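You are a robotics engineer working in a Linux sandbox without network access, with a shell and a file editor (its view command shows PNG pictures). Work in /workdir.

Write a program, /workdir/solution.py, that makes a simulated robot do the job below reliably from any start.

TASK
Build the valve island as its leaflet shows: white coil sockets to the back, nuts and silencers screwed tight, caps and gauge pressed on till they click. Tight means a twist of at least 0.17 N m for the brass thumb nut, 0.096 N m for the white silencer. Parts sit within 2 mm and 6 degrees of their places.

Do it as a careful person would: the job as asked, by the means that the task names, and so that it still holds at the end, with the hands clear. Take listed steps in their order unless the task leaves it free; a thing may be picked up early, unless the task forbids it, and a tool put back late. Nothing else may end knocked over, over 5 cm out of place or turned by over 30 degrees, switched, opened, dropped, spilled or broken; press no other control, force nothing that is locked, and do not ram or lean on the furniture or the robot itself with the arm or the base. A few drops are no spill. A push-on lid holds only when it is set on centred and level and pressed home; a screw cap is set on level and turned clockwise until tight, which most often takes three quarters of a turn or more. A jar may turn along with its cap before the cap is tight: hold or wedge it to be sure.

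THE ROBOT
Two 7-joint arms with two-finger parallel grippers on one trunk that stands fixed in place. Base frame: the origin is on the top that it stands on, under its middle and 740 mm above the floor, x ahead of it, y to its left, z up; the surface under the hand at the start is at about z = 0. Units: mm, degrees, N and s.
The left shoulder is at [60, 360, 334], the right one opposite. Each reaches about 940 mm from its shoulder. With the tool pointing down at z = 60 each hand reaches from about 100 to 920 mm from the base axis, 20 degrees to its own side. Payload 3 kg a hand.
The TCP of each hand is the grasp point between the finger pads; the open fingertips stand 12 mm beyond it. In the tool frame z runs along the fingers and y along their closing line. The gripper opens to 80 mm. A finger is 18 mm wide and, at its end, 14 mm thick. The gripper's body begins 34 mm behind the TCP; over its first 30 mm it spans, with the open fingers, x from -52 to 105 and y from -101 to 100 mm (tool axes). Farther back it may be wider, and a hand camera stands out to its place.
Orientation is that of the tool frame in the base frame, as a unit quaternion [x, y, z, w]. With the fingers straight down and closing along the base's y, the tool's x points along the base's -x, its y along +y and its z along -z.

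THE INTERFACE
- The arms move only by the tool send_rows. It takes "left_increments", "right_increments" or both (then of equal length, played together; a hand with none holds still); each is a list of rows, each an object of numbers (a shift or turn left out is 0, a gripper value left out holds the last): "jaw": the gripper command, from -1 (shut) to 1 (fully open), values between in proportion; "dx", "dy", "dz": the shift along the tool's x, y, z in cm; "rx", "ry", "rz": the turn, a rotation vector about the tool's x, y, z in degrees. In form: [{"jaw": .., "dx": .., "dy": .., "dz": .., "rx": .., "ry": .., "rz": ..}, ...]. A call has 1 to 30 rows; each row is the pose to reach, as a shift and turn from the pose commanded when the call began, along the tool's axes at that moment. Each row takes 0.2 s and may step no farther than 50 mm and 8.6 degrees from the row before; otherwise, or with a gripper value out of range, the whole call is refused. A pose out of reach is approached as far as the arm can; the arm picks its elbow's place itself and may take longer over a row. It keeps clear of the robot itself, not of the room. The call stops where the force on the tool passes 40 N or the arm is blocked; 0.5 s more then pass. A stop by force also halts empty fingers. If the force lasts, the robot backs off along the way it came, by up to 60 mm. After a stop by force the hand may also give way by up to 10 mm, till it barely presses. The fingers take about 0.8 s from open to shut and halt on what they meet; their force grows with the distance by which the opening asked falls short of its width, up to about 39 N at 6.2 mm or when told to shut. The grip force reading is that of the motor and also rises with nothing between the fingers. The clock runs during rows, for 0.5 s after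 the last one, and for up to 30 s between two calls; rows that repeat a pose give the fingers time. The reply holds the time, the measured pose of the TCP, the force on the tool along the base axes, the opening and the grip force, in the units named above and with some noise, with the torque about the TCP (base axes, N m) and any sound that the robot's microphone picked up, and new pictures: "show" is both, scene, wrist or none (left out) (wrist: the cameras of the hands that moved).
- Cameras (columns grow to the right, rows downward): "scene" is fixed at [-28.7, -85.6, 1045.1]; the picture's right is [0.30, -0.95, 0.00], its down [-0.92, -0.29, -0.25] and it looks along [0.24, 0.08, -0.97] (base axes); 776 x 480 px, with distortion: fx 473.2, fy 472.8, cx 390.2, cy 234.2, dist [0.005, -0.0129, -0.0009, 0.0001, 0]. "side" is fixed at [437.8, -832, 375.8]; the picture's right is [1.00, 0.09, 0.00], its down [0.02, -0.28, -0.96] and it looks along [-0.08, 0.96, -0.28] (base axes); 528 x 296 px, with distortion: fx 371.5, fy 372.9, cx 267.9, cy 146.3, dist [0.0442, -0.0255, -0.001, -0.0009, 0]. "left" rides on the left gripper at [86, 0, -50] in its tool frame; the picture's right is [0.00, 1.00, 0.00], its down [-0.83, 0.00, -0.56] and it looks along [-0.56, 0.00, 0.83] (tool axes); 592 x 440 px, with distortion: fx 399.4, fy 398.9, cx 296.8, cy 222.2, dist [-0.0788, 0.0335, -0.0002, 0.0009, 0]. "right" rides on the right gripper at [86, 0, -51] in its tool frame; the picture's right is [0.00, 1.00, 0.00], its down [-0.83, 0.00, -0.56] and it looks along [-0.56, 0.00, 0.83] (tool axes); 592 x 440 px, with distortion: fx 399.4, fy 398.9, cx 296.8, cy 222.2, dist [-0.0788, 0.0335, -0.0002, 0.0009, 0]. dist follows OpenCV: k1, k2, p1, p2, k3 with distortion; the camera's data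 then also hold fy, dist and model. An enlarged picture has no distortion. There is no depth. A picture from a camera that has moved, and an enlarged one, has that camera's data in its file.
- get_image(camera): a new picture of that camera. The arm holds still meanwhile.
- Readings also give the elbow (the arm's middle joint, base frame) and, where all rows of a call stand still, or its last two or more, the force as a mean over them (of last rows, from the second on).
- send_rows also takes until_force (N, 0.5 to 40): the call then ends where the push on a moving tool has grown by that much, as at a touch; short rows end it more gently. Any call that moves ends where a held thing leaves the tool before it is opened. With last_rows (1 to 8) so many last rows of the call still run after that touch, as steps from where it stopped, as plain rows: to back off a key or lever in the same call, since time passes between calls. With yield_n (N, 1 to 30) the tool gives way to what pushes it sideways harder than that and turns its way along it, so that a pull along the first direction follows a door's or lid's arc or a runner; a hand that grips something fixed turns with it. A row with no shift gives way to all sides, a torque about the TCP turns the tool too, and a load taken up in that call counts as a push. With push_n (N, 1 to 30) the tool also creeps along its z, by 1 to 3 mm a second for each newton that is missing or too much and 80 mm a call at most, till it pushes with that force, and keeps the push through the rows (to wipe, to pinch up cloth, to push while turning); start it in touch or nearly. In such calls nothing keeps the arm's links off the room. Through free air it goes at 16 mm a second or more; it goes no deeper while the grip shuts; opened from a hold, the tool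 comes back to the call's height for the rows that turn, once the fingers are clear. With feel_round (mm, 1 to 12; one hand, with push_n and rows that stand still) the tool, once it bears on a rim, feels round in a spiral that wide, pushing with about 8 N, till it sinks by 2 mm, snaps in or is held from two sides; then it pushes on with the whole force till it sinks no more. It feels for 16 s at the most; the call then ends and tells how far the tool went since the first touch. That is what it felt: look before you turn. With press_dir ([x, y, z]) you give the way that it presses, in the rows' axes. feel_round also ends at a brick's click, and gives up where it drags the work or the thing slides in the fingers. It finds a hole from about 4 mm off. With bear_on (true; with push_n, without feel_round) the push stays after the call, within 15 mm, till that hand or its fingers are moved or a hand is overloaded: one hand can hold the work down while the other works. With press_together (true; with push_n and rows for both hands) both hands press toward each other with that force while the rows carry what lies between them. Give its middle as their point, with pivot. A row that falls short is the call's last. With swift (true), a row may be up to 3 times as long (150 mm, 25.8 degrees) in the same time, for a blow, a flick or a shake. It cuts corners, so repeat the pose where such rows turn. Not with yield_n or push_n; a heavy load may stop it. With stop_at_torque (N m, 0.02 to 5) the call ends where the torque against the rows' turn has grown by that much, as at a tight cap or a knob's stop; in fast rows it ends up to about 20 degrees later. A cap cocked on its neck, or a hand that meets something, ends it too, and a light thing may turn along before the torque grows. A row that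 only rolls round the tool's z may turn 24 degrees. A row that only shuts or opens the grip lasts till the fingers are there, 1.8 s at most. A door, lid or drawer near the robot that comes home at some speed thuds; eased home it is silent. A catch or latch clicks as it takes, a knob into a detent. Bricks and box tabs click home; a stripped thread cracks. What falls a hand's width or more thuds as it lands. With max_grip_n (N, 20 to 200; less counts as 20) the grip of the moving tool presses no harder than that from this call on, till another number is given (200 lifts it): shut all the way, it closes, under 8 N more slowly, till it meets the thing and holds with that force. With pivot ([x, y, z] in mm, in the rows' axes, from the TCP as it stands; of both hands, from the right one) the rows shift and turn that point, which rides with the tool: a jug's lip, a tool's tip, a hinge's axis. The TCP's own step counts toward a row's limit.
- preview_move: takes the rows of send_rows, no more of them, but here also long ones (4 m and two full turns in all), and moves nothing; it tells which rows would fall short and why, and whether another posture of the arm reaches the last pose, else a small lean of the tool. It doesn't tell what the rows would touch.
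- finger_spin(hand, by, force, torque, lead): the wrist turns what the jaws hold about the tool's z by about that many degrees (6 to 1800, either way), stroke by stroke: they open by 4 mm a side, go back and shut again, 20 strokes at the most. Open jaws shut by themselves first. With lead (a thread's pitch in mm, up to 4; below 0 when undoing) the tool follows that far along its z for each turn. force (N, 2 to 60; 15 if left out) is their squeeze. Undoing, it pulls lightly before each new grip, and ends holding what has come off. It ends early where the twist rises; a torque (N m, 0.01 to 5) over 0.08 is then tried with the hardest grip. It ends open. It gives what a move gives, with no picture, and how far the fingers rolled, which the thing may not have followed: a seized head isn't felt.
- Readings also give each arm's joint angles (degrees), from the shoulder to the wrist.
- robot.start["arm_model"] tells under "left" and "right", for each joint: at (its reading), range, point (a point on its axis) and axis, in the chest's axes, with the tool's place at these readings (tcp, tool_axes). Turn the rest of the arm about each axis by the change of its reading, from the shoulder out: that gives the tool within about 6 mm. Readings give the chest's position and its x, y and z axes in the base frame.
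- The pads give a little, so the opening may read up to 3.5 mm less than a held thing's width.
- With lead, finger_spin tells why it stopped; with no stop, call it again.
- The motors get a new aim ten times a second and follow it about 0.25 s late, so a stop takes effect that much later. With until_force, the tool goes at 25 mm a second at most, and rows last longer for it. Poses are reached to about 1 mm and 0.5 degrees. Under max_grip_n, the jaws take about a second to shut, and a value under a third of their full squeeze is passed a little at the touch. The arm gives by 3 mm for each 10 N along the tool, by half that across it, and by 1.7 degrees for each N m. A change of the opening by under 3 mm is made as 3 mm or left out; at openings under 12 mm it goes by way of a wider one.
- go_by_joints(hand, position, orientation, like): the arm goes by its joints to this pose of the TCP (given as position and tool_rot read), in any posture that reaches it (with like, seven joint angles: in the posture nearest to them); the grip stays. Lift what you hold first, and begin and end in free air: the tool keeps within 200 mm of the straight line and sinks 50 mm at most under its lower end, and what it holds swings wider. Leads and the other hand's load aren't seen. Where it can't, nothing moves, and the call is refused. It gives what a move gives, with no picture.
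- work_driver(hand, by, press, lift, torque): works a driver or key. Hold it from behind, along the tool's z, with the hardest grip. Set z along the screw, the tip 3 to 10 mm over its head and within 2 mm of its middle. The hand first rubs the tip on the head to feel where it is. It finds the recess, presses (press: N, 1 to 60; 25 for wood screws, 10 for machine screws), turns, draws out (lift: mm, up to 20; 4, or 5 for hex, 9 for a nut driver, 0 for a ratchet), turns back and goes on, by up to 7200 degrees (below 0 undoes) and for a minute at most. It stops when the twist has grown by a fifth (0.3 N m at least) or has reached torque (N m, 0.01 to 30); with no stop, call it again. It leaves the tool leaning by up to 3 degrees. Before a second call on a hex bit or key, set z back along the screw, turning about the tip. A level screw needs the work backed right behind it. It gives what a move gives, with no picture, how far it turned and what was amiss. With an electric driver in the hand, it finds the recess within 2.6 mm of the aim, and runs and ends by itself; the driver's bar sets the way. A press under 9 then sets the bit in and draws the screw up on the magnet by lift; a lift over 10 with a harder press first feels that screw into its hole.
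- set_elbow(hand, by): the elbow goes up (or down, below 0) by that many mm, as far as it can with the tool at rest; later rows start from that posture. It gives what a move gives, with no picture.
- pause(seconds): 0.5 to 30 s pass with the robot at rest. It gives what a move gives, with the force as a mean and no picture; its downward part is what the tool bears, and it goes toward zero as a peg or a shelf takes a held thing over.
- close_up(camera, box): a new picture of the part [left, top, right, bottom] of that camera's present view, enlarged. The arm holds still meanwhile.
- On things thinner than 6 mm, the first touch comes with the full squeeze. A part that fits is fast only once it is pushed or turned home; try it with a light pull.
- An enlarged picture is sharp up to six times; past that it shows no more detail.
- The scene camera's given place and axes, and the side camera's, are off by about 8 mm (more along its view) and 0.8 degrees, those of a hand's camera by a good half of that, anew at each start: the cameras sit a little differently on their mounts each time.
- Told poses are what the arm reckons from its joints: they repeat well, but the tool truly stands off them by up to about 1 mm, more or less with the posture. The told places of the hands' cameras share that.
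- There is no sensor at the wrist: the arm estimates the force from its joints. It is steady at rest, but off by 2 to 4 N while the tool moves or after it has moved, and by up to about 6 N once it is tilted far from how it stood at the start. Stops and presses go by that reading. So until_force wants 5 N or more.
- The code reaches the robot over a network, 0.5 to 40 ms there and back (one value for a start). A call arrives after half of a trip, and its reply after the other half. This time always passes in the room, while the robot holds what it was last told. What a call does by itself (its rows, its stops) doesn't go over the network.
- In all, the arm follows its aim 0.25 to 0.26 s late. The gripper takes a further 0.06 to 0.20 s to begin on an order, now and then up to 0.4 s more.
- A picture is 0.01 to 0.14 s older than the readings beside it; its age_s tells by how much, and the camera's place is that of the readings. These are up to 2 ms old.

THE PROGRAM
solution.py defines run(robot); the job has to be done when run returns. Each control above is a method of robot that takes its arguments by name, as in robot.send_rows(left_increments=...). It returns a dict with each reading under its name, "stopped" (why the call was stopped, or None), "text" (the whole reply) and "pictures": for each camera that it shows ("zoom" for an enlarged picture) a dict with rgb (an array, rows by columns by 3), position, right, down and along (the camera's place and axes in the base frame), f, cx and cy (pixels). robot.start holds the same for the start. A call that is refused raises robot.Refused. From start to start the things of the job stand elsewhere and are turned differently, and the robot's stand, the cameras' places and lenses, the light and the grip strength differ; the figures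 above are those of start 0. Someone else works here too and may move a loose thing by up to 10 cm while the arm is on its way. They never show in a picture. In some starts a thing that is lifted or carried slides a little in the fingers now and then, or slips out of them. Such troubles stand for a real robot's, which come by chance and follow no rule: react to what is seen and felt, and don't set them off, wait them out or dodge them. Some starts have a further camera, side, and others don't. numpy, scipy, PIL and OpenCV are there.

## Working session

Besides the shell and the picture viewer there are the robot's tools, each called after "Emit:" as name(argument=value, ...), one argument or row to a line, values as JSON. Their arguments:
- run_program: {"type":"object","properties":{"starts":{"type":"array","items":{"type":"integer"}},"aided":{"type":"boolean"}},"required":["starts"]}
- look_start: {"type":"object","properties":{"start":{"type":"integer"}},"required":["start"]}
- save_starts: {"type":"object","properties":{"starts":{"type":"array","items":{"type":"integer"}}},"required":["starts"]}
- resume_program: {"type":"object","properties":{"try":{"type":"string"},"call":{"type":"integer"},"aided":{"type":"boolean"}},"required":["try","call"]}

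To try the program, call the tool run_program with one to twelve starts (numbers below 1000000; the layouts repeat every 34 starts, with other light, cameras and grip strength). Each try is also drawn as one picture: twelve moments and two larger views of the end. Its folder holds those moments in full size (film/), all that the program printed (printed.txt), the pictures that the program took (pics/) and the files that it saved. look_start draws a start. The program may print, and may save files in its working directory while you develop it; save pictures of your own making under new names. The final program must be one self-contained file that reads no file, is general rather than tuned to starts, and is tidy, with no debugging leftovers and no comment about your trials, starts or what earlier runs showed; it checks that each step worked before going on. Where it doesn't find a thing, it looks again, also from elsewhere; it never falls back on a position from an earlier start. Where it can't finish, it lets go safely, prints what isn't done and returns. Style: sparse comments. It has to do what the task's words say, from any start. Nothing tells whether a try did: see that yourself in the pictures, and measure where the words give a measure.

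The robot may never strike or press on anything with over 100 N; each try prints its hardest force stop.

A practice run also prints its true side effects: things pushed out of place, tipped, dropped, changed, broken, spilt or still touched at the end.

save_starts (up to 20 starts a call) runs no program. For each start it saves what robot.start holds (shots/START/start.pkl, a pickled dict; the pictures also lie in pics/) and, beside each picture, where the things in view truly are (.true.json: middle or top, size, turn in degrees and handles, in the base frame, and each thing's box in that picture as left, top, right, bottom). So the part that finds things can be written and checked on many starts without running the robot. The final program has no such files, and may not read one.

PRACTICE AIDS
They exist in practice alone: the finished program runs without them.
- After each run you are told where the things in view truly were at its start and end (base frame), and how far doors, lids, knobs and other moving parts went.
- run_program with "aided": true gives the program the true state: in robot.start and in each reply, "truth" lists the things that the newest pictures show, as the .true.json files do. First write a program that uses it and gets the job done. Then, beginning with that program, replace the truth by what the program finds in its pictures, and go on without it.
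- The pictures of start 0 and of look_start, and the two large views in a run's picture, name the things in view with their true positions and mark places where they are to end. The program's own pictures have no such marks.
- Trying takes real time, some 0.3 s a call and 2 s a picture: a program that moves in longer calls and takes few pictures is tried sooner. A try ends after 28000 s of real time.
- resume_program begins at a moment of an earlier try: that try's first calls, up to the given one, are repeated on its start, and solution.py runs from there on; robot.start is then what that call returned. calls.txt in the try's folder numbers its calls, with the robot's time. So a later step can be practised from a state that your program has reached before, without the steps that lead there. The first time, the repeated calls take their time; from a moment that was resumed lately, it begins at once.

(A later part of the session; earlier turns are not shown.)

```bash
cd /workdir; wc -l src/*.py; cat src/p0_head.py src/p1_kin.py
```

```text
    92 src/p0_head.py
   128 src/p1_kin.py
   124 src/p2_shapes.py
   110 src/p3_parts.py
   309 src/p4_vision.py
   240 src/p5_find.py
   123 src/p6_rig.py
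   240 src/p7_room.py
   206 src/p8_survey.py
   303 src/p9_finder.py
   434 src/pa_plan.py
   281 src/pb_work.py
   151 src/pc_job.py
  2741 total
"""Builds the valve island: seals, valves, bar, nuts, coils, caps, silencers, gauge."""
import copy
import itertools
import re
from collections import namedtuple
from contextlib import contextmanager

import cv2
import numpy as np
from scipy.optimize import least_squares
from scipy.spatial import ConvexHull, cKDTree
from scipy.spatial.transform import Rotation

cv2.setNumThreads(1)
HANDS = ("left", "right")
UP = np.array([0.0, 0.0, 1.0])


class Trouble(Exception):
    """A step did not work; the caller may try another way."""


# ---------------------------------------------------------------- poses

def pose(xyz=(0, 0, 0), rot=None):
    T = np.eye(4)
    T[:3, 3] = xyz
    if rot is not None:
        T[:3, :3] = rot
    return T


def shift(x=0.0, y=0.0, z=0.0):
    return pose((x, y, z))


def turn(axis, degrees):
    return pose(rot=Rotation.from_euler(axis, degrees, degrees=True).as_matrix())


def twist(v):
    """Pose from a shift (mm) and a rotation vector (degrees)."""
    return pose(v[:3], Rotation.from_rotvec(np.radians(v[3:6])).as_matrix())


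def untwist(T):
    return np.r_[T[:3, 3], np.degrees(Rotation.from_matrix(T[:3, :3]).as_rotvec())]


def inv(T):
    return pose(-T[:3, :3].T @ T[:3, 3], T[:3, :3].T)


def apply(T, points):
    return np.asarray(points, float) @ T[:3, :3].T + T[:3, 3]


def unit(v):
    return v / np.sqrt((v * v).sum(-1, keepdims=True) + 1e-18)


def wrap(degrees, period=360.0):
    return (degrees + period / 2) % period - period / 2


def yaw_of(T):
    return np.degrees(np.arctan2(T[1, 0], T[0, 0]))


def tilt_of(T):
    return np.degrees(np.arccos(np.clip(T[2, 2], -1, 1)))


def line_yaw(line):
    """The yaw of a tool that closes along this level line."""
    return np.degrees(np.arctan2(-line[0], line[1]))


def alike(A, B, mm, degrees):
    change = untwist(inv(A) @ B)
    return np.linalg.norm(change[:3]) < mm and np.linalg.norm(change[3:]) < degrees


def heading_of(T):
    return np.degrees(np.arctan2(T[1, 2], T[0, 2]))


def other(hand):
    return "left" if hand == "right" else "right"


DOWN = turn("y", 180)


# ---------------------------------------------------------------- arm model

def axis_rotations(axis, degrees):
    a = np.radians(degrees)[..., None, None]
    K = axis[..., [[0, 2, 1], [2, 1, 0], [1, 0, 2]]] * [[0, -1, 1], [1, 0, -1], [-1, 1, 0]]
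    return np.eye(3) + np.sin(a) * K + (1 - np.cos(a)) * (K @ K)


def angle_about(axis, u, v):
    """The turn about axis that takes u towards v."""
    along = (u @ axis) * (v @ axis)
    return np.degrees(np.arctan2(np.cross(u, v) @ axis, (u * v).sum(-1) - along))


def two_turns(a, b, u, v, branch):
    """Turns about a and b (at right angles) with Ra Rb u = v."""
    ca, cb = v @ a, u @ b
    rest = (u * u).sum(-1) - ca ** 2 - cb ** 2
    side = branch * np.sqrt(np.maximum(rest, 0))
    mid = ca[:, None] * a + cb[:, None] * b + side[:, None] * np.cross(a, b)
    return angle_about(a, mid, v), angle_about(b, u, mid), rest > 0


def ball_row(a, b, radius, count):
    return [[*p, radius] for p in np.linspace(a, b, count)]


# Balls, as centre and radius, that fill the foot and each link; from the shoulder, with every joint at zero.
FOOT_BALLS = np.array([[3, 0, -277, 76], [7, 0, -226, 72], [-69, 0, -265, 76]], float)
LINK_BALLS = [[[-3, 0, -146, 45], [-5, 0, -72, 50], [-3, 0, 5, 56], [-8, -76, 6, 47], [-7, -55, -30, 42]],
              [[0, 75, 18, 54], [0, 0, 70, 56], [0, 0, 140, 56], [0, 37, 70, 56]],
              [[0, 0, 250, 56], [82, 0, 316, 56], [80, 52, 317, 55], [41, 28, 283, 56]],
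              [[82, -56, 316, 56], [5, 0, 386, 55], [41, -28, 350, 56]],
              [[0, 0, 490, 55], [15, 10, 547, 53], [0, 45, 625, 42], [4, 80, 715, 42]],
              [[9, 0, 707, 59], [-44, 0, 700, 46], [-82, 0, 661, 43], [-82, 0, 701, 45]]]
# The same in tool axes for the flange, the gripper's body, the camera, the back plate and a shut finger.
HAND_BALLS = ([[0, 0, -139, 42]] + ball_row((0, -68, -108), (0, 68, -108), 23, 2)
              + ball_row((0, -68, -86), (0, 68, -86), 26, 4) + ball_row((0, -82, -52), (0, 82, -52), 19, 5)
              + [[96, -8, -61, 5], [96, 8, -61, 5], [84, 0, -50, 13], [-25, 0, -61, 28]])
FINGER_BALLS = np.array([[0, 9, 7, 6], [0, 12, -22, 12]], float)
# The camera mast and its head, in the base frame.
MAST_BALLS = np.array(ball_row((0, 0, 105), (-162, 0, 800), 20, 22) + [[-175, 0, 890, 110]], float)


class Arm:
    """Kinematics of one arm, and balls that enclose its links."""

    def __init__(self, model, chest):
        self.limits, self.errors = np.array(model["range"], float), np.zeros(10)
        self.axes = unit(np.array(model["axis"], float) @ chest[:3, :3].T)
        self.points = apply(chest, model["point"])
        self.tool = chest @ pose(model["tcp"], Rotation.from_matrix(np.array(model["tool_axes"]).T).as_matrix())
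        # Restate the model with every joint at zero.
        links = self.links(-np.array(model["at"], float)[None])[0]
        self.axes = np.array([T[:3, :3] @ a for T, a in zip(links, self.axes)])
        self.points = np.array([apply(T, p) for T, p in zip(links, self.points)])
        self.tool = links[6] @ self.tool
        self.shoulder, self.wrist = self.points[1], self.points[5]
        hand = np.vstack([HAND_BALLS, FINGER_BALLS, FINGER_BALLS * (1, -1, 1, 1)])
        balls = np.vstack([np.vstack(LINK_BALLS) + (*self.shoulder, 0), np.c_[apply(self.tool, hand[:, :3]), hand[:, 3]]])
        self.link_of = np.repeat(range(7), [*map(len, LINK_BALLS), len(hand)])
        self.centres, self.radii, self.foot = balls[:, :3], balls[:, 3], FOOT_BALLS + (*self.shoulder, 0)
        self.spread = np.outer(np.r_[np.zeros(len(balls) - 4), 0.5, 0.5, -0.5, -0.5], self.tool[:3, 1])

    def links(self, q):
        out = np.tile(np.eye(4), (len(q), 7, 1, 1))
        out[..., :3, :3] = axis_rotations(self.axes, q)
        out[..., :3, 3] = self.points - (out[..., :3, :3] @ self.points[..., None])[..., 0]
        for i in range(1, 7):
            out[:, i] = out[:, i - 1] @ out[:, i]
        return out

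    def tools(self, q):
        return self.links(np.atleast_2d(q))[:, 6] @ self.tool

    def bias(self, q):
        """What takes a told pose to the true one, given the errors learnt for the joints and the arm's place."""
        told, true = self.tools([q, q + self.errors[:7]])
        return shift(*self.errors[7:]) @ true @ inv(told)

    def balls(self, q, opening=40.0):
        T = self.links(np.atleast_2d(q))[:, self.link_of]
        return np.einsum("nbij,bj->nbi", T[..., :3, :3], self.centres + opening * self.spread) + T[..., :3, 3]

    def bulk(self, q):
        """The foot's and the links' balls in one posture."""
        return np.vstack([self.foot, np.c_[self.balls(q)[0], self.radii]])

    def postures(self, T, step=4.0, margin=4.0):
        """All joint solutions for a tool pose, one family member per step of the last joint."""
        a, p = self.axes, self.points
        q7 = np.arange(self.limits[6, 0] + margin, self.limits[6, 1] - margin, step)
        R7 = axis_rotations(a[6], q7)
        whole = T @ inv(self.tool)
        seen = np.einsum("nij,j->ni", R7, apply(inv(whole), self.shoulder) - p[6]) + p[6] - self.wrist
        upper, lower = self.shoulder - p[3], self.wrist - p[3]
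        lu, ll = np.linalg.norm(upper), np.linalg.norm(lower)
        cos = (lu ** 2 + ll ** 2 - (seen ** 2).sum(1)) / (2 * lu * ll)
        q4 = (angle_about(a[3], lower, upper) - np.degrees(np.arccos(np.clip(cos, -1, 1)))) % 360
        R4 = axis_rotations(a[3], q4)
        wanted = np.einsum("nji,j->ni", R4, upper) - lower
        found = []
        for wrist_branch in (1, -1):
            q5, q6, ok = two_turns(a[4], a[5], seen, wanted, wrist_branch)
            rest = R4 @ axis_rotations(a[4], q5) @ axis_rotations(a[5], q6) @ R7
            R123 = whole[:3, :3] @ rest.transpose(0, 2, 1)
            for shoulder_branch in (1, -1):
                q1, q2, _ = two_turns(a[0], a[1], np.tile(a[2], (len(q7), 1)), R123 @ a[2], shoulder_branch)
                R3 = (axis_rotations(a[0], q1) @ axis_rotations(a[1], q2)).transpose(0, 2, 1) @ R123
                q3 = angle_about(a[2], a[1], R3 @ a[1])
                found.append(np.c_[q1, q2, q3, q4, q5, q6, q7][ok & (abs(cos) < 1)])
        q = np.vstack(found)
        return q[self.slack(q) > margin]

    def slack(self, q):
        return np.minimum(q - self.limits[:, 0], self.limits[:, 1] - q).min(-1)

    def own_gap(self, balls, near, far):
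        """Least distance from the links up to near to those from far on."""
        near, far = self.link_of <= near, self.link_of >= far
        return ball_gap(balls[:, far], self.radii[far], balls[:, near], self.radii[near])


def ball_gap(a, ra, b, rb):
    square = (a * a).sum(-1)[..., :, None] + (b * b).sum(-1)[..., None, :] - 2 * a @ np.swapaxes(b, -1, -2)
    return (np.sqrt(np.maximum(square, 0)) - ra[:, None] - rb).min((-1, -2))
```

```bash
cd /workdir; cat src/p6_rig.py src/p7_room.py
```

```text
# ---------------------------------------------------------------- the robot

ROW_KEYS = ("dx", "dy", "dz", "rx", "ry", "rz")


def as_rows(hand, moves):
    return {hand + "_increments": [dict(zip(ROW_KEYS, (m * (0.1, 0.1, 0.1, 1, 1, 1)).tolist())) for m in moves]}


class Rig:
    """The robot's readings, and its moves in terms of base-frame poses."""

    def __init__(self, robot):
        self.robot, self.state = robot, dict(robot.start)
        chest = pose(self.state["chest position"], np.array(self.state["chest axes"]).T)
        self.arms = {h: Arm(self.state["arm_model"][h], chest) for h in HANDS}
        self.cameras = {h: Camera(self.arms[h]) for h in HANDS}
        self.lenses = {h: View(self.state["pictures"][h], self.cameras[h]) for h in HANDS}
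        self.pairs = {h: [(self.told(h), self.lenses[h].told)] for h in HANDS}
        for hand in HANDS:
            self.learn_mount(hand)
        self.sounds = []

    def call(self, control, **arguments):
        try:
            reply = getattr(self.robot, control)(**arguments)
        except self.robot.Refused as refusal:
            raise Trouble(f"{control} was refused: {refusal}")
        self.state.update(reply)
        if reply.get("heard"):
            self.sounds.append(str(reply["heard"]))
        return reply

    def told(self, hand):
        return pose(self.state[hand + "_position"], Rotation.from_quat(self.state[hand + "_tool_rot"]).as_matrix())

    def tool(self, hand):
        return self.arms[hand].bias(self.joints(hand)) @ self.told(hand)

    def learn_mount(self, hand):
        pairs, camera = self.pairs[hand], self.cameras[hand]
        first = inv(pairs[0][0]) @ pairs[0][1]

        def misses(x):
            return np.r_[0.1 * x[6:], np.ravel([untwist(inv(shift(*x[6:]) @ tool @ first @ twist(x)) @ eye)
                                                for tool, eye in pairs])]

        x = least_squares(misses, np.zeros(9)).x
        camera.mount, camera.offset = first @ twist(x), x[6:]

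    def joints(self, hand):
        return np.array(self.state[hand + "_joint angles"], float)

    def opening(self, hand):
        return float(self.state[hand + "_opening"])

    def moves(self, hand, goals, step, spin=8.0):
        """Shifts and turns in the tool's axes, one for each row, that lead in straight lines through the goals."""
        back, last, out = inv(self.tool(hand)), np.zeros(6), []
        for goal in goals:
            move = untwist(back @ goal)
            change = move - last
            count = int(np.ceil(max(np.linalg.norm(change[:3]) / step, np.linalg.norm(change[3:]) / spin, 0.1)))
            out += [last + change * (k + 1) / count for k in range(count)]
            last = move
        return out if len(out) <= 30 else self.moves(hand, goals, 1.2 * step, min(1.2 * spin, 24.0))

    def preview(self, hand, moves):
        """Why these moves would fall short, if they would."""
        text = self.call("preview_move", **as_rows(hand, moves))["text"]
        return text.partition("would fall short")[2]

    def can_glide(self, hand, *goals):
        """Whether the arm gets through the goals; before the last two rows it may swerve a little."""
        moves = self.moves(hand, goals, 20)
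        fault = self.preview(hand, moves)
        short = re.search(r"(\d+) \(.*?short by ([\d.]+) mm and ([\d.]+)", fault)
        return not fault or bool(short) and int(short[1]) < len(moves) - 1 and float(short[2]) + float(short[3]) < 12

    def glide(self, hand, *goals, step=20.0, **options):
        return self.call("send_rows", **as_rows(hand, self.moves(hand, goals, step)), **options)

    def back_off(self, hand, *goals, step=20.0):
        """The same away from a touch, whose force can stop the first row."""
        if "in row 1 " in (self.glide(hand, *goals, step=step)["stopped"] or ""):
            self.glide(hand, *goals, step=step)

    def jaws(self, hand, width):
        self.call("send_rows", **{hand + "_increments": [{"jaw": float(np.clip(width / 40 - 1, -1, 1))}]})

    def swing(self, hand, T, q):
        T = inv(self.arms[hand].bias(q)) @ T
        return self.call("go_by_joints", hand=hand, position=T[:3, 3].tolist(), like=q.tolist(),
                         orientation=Rotation.from_matrix(T[:3, :3]).as_quat().tolist())

    def bulk(self, joints, hand=None):
        """The robot as one posed shape, without the wrist of that hand."""
        balls = [MAST_BALLS, [[0, 0, 15, 48], [0, 0, 70, 38]], ball_row((-95, 0, 100), (45, 0, 100), 30, 5)]
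        for side, arm in self.arms.items():
            balls.append(arm.bulk(joints[side])[:len(arm.foot) + (arm.link_of < (5 if side == hand else 7)).sum()])
        balls = np.vstack(balls)
        return Balls(balls[:, :3], balls[:, 3]), np.eye(4)

    def screens(self, hand, T, opening, joints):
        """What of the robot can block this hand's camera."""
        fingers = [(SHAPES["finger"], T @ turn("z", a) @ shift(y=opening / 2)) for a in (0, 180)]
        return [self.bulk(joints, hand)] + fingers

    def look(self, hand):
        picture = self.call("get_image", camera=hand)["pictures"][hand]
        joints = {h: self.joints(h) for h in HANDS}
        screens = self.screens(hand, self.tool(hand), self.opening(hand), joints)
        view = View(picture, self.cameras[hand], joints[hand], screens)
        self.pairs[hand].append((self.told(hand), view.told))
        return view

    def gaze(self, hand, target, yaw, distance, slant):
        """The tool pose from which the camera sees target at that distance, slant degrees off the vertical."""
        R = turn("z", yaw) @ DOWN @ turn("y", 34 - slant)
        camera = R @ self.cameras[hand].mount
        return shift(*(target - distance * camera[:3, 2] - camera[:3, 3])) @ R


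# ---------------------------------------------------------------- keeping clear

# Boxes in tool axes, as x, y and z ranges: body, back plate, camera, its bracket and the wrist.
BODY = np.array([[-23, 23, -101, 101, -58, -34], [-32, 32, -101, 101, -104, -58], [-52, -23, -25, 25, -90, -47],
                 [68, 96, -17, 17, -68, -32], [96, 105, -17, 17, -62, -40], [25, 70, -8, 8, -100, -58],
                 [-48, 48, -48, 48, -260, -104], [-32, 32, -92, 92, -150, -104]], float)
BOX_CORNERS = np.array([[x, y, z] for x in (0, 1) for y in (2, 3) for z in (4, 5)])
# In the island's frame: the back wall, the window, and the upper edge of its sill.
WALL, WINDOW, SILL = 420.0, -730.0, (-605.0, 135.0)
# What the robot itself keeps between its parts, and about how well the balls tell that.
MARGIN, DOUBT = 30.0, 8.0
MAST_FOOT = [rod(104, 0, 46), prism(oblong(76, 76), 46, 86), prism(oblong(170, 58), 86, 105, at=(-22, 0))]


def finger_boxes(opening):
    w = opening / 2
    one = np.array([[-9, 9, w, w + 14.5, -6, 12], [-10, 10, w, w + 21, -20, -6], [-11, 11, w, w + 28, -34, -20]])
    return np.vstack([one, one[:, [0, 1, 3, 2, 4, 5]] * (1, 1, -1, -1, 1, 1)])


def bounds(opening, load=None):
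    """Boxes round the fingers, the rest of the hand, and a load that is given as a part and its pose there."""
    boxes = [finger_boxes(opening), BODY]
    if load:
        corners = apply(load[1], load[0].shape.corners)
        boxes.append(np.c_[corners.min(0), corners.max(0)].reshape(1, 6))
    return np.vstack(boxes)


class Room:
    """What stands on the bench, and ways for the arms to get about among it."""

    def __init__(self, rig):
        self.rig, self.things, self.island, self.table = rig, [], None, 0.0
        self.loads = dict.fromkeys(HANDS)
        self.parking, self.slots, self.trail, self.barred = {}, [], {hand: [] for hand in HANDS}, []
        for (hand, arm), side in zip(rig.arms.items(), (1, -1)):
            q = arm.postures(shift(320, 470 * side, 620) @ DOWN)
            self.parking[hand] = q[np.argmin(np.abs(q[:, [0, 2, 4]]).sum(1))]
        columns = [rod(width, 0, height, at=arm.shoulder[:2]) for arm in rig.arms.values()
                   for width, height in ((144, 140), (112, 300))]
        self.stand = np.vstack([Shape(MAST_FOOT, spacing=4).cloud, Shape(columns, spacing=8).cloud])
        self.update()

    def update(self):
        """To be called when things have come, gone or moved."""
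        cloud = np.vstack([apply(t.T, t.shape.cloud) for t in self.things] + [self.stand])
        self.cloud, self.tree, self.tall = cloud.T.copy(), cKDTree(cloud), cKDTree(cloud[cloud[:, 2] > self.table + 60])

    def named(self, name):
        return [t for t in self.things if t.name == name]

    def others(self, *things):
        return [t for t in self.things if t not in things]

    def replace(self, old, new):
        self.things = self.others(*old) + list(new)
        self.update()

    def plane_gaps(self, points):
        gap = points[..., 2] - self.table
        if self.island is not None:
            u, v, z = np.moveaxis(apply(inv(self.island), points), -1, 0)
            sill = np.hypot((u - SILL[0]).clip(0), (z - SILL[1]).clip(0))
            gap = np.min([gap, WALL - v, u - WINDOW, sill], 0)
        return gap

    def box_gaps(self, T, boxes, far=25.0):
        """Distances, up to far, from boxes in the axes of T to the things and to the table and walls."""
        corners = apply(T, boxes[:, BOX_CORNERS])
        flat = self.plane_gaps(corners).min(1)
        low, high = corners.min((0, 1))[:, None] - far, corners.max((0, 1))[:, None] + far
        near = self.cloud.compress(((self.cloud > low) & (self.cloud < high)).all(0), 1)
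        near, gaps = T[:3, :3].T @ (near - T[:3, 3:]), np.full(len(boxes), far)
        for i, box in enumerate(boxes[..., None] if near.size else ()):
            out = np.maximum(box[::2] - near, near - box[1::2])
            out = out.compress(out.max(0) < far, 1)
            if out.size:
                gaps[i] = min(far, (np.linalg.norm(out.clip(0), axis=0) + out.max(0).clip(None, 0)).min())
        return gaps, flat

    def hand_gaps(self, T, opening):
        """The room round the fingers, round the rest of the hand, and under the fingertips."""
        gaps, flat = self.box_gaps(T, bounds(opening))
        return gaps[:6].min(), min(gaps[6:].min(), flat[6:].min()), flat[:6].min()

    def outward(self, T):
        """The level direction from the nearest of the mast and the arms' bases to T."""
        away = (T[:3, 3] - [0 * UP, *(arm.shoulder for arm in self.rig.arms.values())]) * (1, 1, 0)
        return unit(away[np.argmin(np.linalg.norm(away, axis=1))])

    def way_up(self, hand, q, T, boxes, least=45.0):
        """Two poses that lead from T to over the island, straight up and then, where the arm is cramped, aside;
        and the posture at the second, if there is one."""
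        low = apply(T, boxes[:, BOX_CORNERS])[..., 2].min()
        start, top = shift(z=least) @ T, shift(z=max(self.table + 130 - low, least)) @ T
        best, most = (start, top, None), -np.inf
        out = self.outward(T)
        for aside, bend, lean in ((0, 0, 0), (45, 0, 0), (90, 0, 0), (70, 70, 0), (70, -70, 0), (55, 0, 14)):
            leaning = twist(np.r_[0, 0, 0, lean * np.cross(out, UP)]) @ top
            high = pose(top[:3, 3] + apply(turn("z", bend), aside * out), leaning[:3, :3])
            way = np.linspace(start, high, 6)[1:] if aside else [high]
            if most < 15 and min(np.min(self.box_gaps(P, boxes)) for P in way) > 6:
                found = self.follow(hand, q, high)
                if found is not None and (spare := self.base_gaps(hand, found)[0]) > most:
                    best, most = (start, high, found), spare
        return best

    def spare(self, hand, balls, beside=None):
        """By how much the arm keeps farther from the robot's parts than the robot insists on, with the other arm
        parked or at beside."""
        arm, second = self.rig.arms[hand], self.rig.arms[other(hand)]
        fixed = np.vstack([second.bulk(self.parking[other(hand)] if beside is None else beside), arm.foot,
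                           MAST_BALLS - (0, 0, 0, MARGIN - 7)])
        out = arm.link_of >= 2
        gaps = [ball_gap(balls[:, out], arm.radii[out], fixed[:, :3], fixed[:, 3]),
                arm.own_gap(balls, 0, 4), arm.own_gap(balls, 1, 5), arm.own_gap(balls, 3, 6)]
        return np.min(gaps, 0) - MARGIN

    def arm_gaps(self, hand, q, opening=40.0, beside=None):
        """For each posture, the room from the arm's links to things and walls, and what it has to spare."""
        arm = self.rig.arms[hand]
        balls, links = arm.balls(q, opening), (arm.link_of >= 2) & (arm.link_of <= 5)
        room = np.minimum(self.plane_gaps(balls[:, links]),
                          self.tall.query(balls[:, links], distance_upper_bound=150)[0]) - arm.radii[links]
        return np.minimum(room.min(1), arm.own_gap(balls, 4, 6) + 10) - 10, self.spare(hand, balls, beside)

    def postures(self, hand, T, least=0.0, opening=40.0):
        """The postures that reach T with room to spare, the cost of each and what it spares, the cheapest first."""
        arm = self.rig.arms[hand]
        q = arm.postures(T, 6.0)
        if not len(q):
            return q, np.zeros(0), np.zeros(0)
        gap, spare = self.arm_gaps(hand, q, opening)
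        cost = (12 * np.exp(-arm.slack(q) / 10) + 6 * np.exp(-(q[:, 3] - arm.limits[3, 0]) / 25)
                + 8 * np.exp(-gap.clip(0) / 20) + 8 * np.exp(-spare.clip(-DOUBT) / 12)
                + (q[:, 2] / 60) ** 2 + (q[:, 4] / 70) ** 2 + 3 * (q[:, 5] < -10))
        order = [i for i in np.argsort(cost) if min(gap[i], spare[i] + DOUBT) > least]
        return q[order], cost[order], spare[order]

    def follow(self, hand, q, T):
        """The posture for T that is nearest to q, if there is one close by."""
        found, cost = self.postures(hand, T)
        if len(found):
            change = np.linalg.norm(found - q, axis=1)
            best = np.argmin(change + 2 * cost)
            if change[best] < 70:
                return found[best]
        return None

    def leeway(self, hand, q):
        """For each posture, by how much the room round arm, hand and load passes what a swing needs."""
        boxes = bounds(self.rig.opening(hand), self.loads[hand])
        hands = np.array([np.min(self.box_gaps(T, boxes)) for T in self.rig.arms[hand].tools(q)])
        links = self.arm_gaps(hand, q, self.rig.joints(other(hand)))
        return np.array([hands - 18, links - 8, self.base_gaps(hand, q) - 8])

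    def is_free(self, hand, postures):
        """Whether the arm can swing through these postures; near its ends the way may be as tight as they are."""
        q = np.vstack([np.linspace(a, b, int(np.abs(b - a).max() / 4) + 4) for a, b in itertools.pairwise(postures)])
        spare = self.leeway(hand, q)
        way = np.r_[0, np.linalg.norm(np.diff(self.rig.arms[hand].tools(q)[:, :3, 3], axis=0), axis=1).cumsum()]
        at_ends = np.minimum(spare[:, :1] + 0.1 * way, spare[:, -1:] + 0.1 * (way[-1] - way)) - 1
        return (spare >= np.minimum(0, at_ends)).all()

    def detours(self, hand, a, b):
        """Lists of postures to pass on the way from a to b, the shortest first."""
        arm = self.rig.arms[hand]
        yield []
        ends = [a, b]
        for lift, out in ((40, 0), (90, 0), (170, 0), (40, 60), (120, 110)):
            for i, q in enumerate((a, b)):
                T = arm.tools(q)[0]
                raised = self.follow(hand, q, shift(*out * self.outward(T) + lift * UP) @ T)
                ends[i] = ends[i] if raised is None else raised
            yield ends
        chance, back = np.random.default_rng(0), self.trail[hand][:-5:-1]
        for attempt in range(90):
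            middle = self.parking[hand] + chance.normal(0, 20, 7) * (attempt > 2)
            middle[6] = (a[6] + b[6]) / 2
            if arm.slack(middle) > 5:
                yield ([ends[0], middle, ends[1]], [middle], back[:attempt % 4 + 1] + [middle])[attempt % 3]

    def route(self, hand, q):
        """The stops on a free way to the posture q, with none of the hops that have failed."""
        start = self.rig.joints(hand)
        for via in self.detours(hand, start, q):
            legs = [(a, b) for a, b in itertools.pairwise([start, *via, q]) if np.abs(b - a).max() > 0.5]
            stops = [p for a, b in legs for p in
                     np.linspace(a, b, int(np.abs((b - a) * (1, 1, 1, 1, 0.6, 0.8, 0.3)).max() / 50) + 2)[1:]]
            hops = [np.r_[hop] for hop in itertools.pairwise([start, *stops])]
            if all(np.abs(hop - old).max() > 8 for hop in hops for side, old in self.barred if side == hand) \
                    and self.is_free(hand, [start, *via, q]):
                return stops
        raise Trouble("there is no free way for the arm")

    def hop(self, hand, T, q):
        """One stretch of a way; False if the robot declines it."""
        rig, start = self.rig, self.rig.joints(hand)
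        self.barred.append((hand, np.r_[start, q]))
        try:
            reply = rig.swing(hand, T, q)
        except Trouble:
            if not (alike(T, rig.tool(hand), 130, 45) and rig.can_glide(hand, T)):
                return False
            reply = rig.glide(hand, T, step=30)
        self.trail[hand].append(start)
        if reply["stopped"] or np.linalg.norm((rig.tool(hand) - T)[:3, 3]) > 8:
            raise Trouble("the arm was stopped on its way")
        self.barred.pop()
        return True

    def travel(self, hand, q, T=None):
        """Swings the arm through free air to the posture q, which has the tool at T."""
        for _ in range(5):
            stops = self.route(hand, q)
            if all(self.hop(hand, T if T is not None and stop is stops[-1] else self.rig.arms[hand].tools(stop)[0], stop)
                   for stop in stops):
                return
        raise Trouble("the robot declines all ways for the arm")

    def allows(self, hand, T):
        """Whether the robot itself counts this pose as clear of its body."""
        self.park(other(hand))
        fault = self.rig.preview(hand, [untwist(inv(self.rig.tool(hand)) @ T)])
        return not fault or "another posture" in fault

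    def reach(self, hand, T):
        """Brings the tool to T, with the other arm parked."""
        q, cost = self.postures(hand, T)
        if not len(q):
            raise Trouble("out of reach")
        self.park(other(hand))
        self.travel(hand, q[np.argmin(cost + np.linalg.norm(q - self.rig.joints(hand), axis=1) / 60)], T)

    def park(self, hand, within=12):
        if np.abs(self.rig.joints(hand) - self.parking[hand]).max() > within:
            self.travel(hand, self.parking[hand])
```

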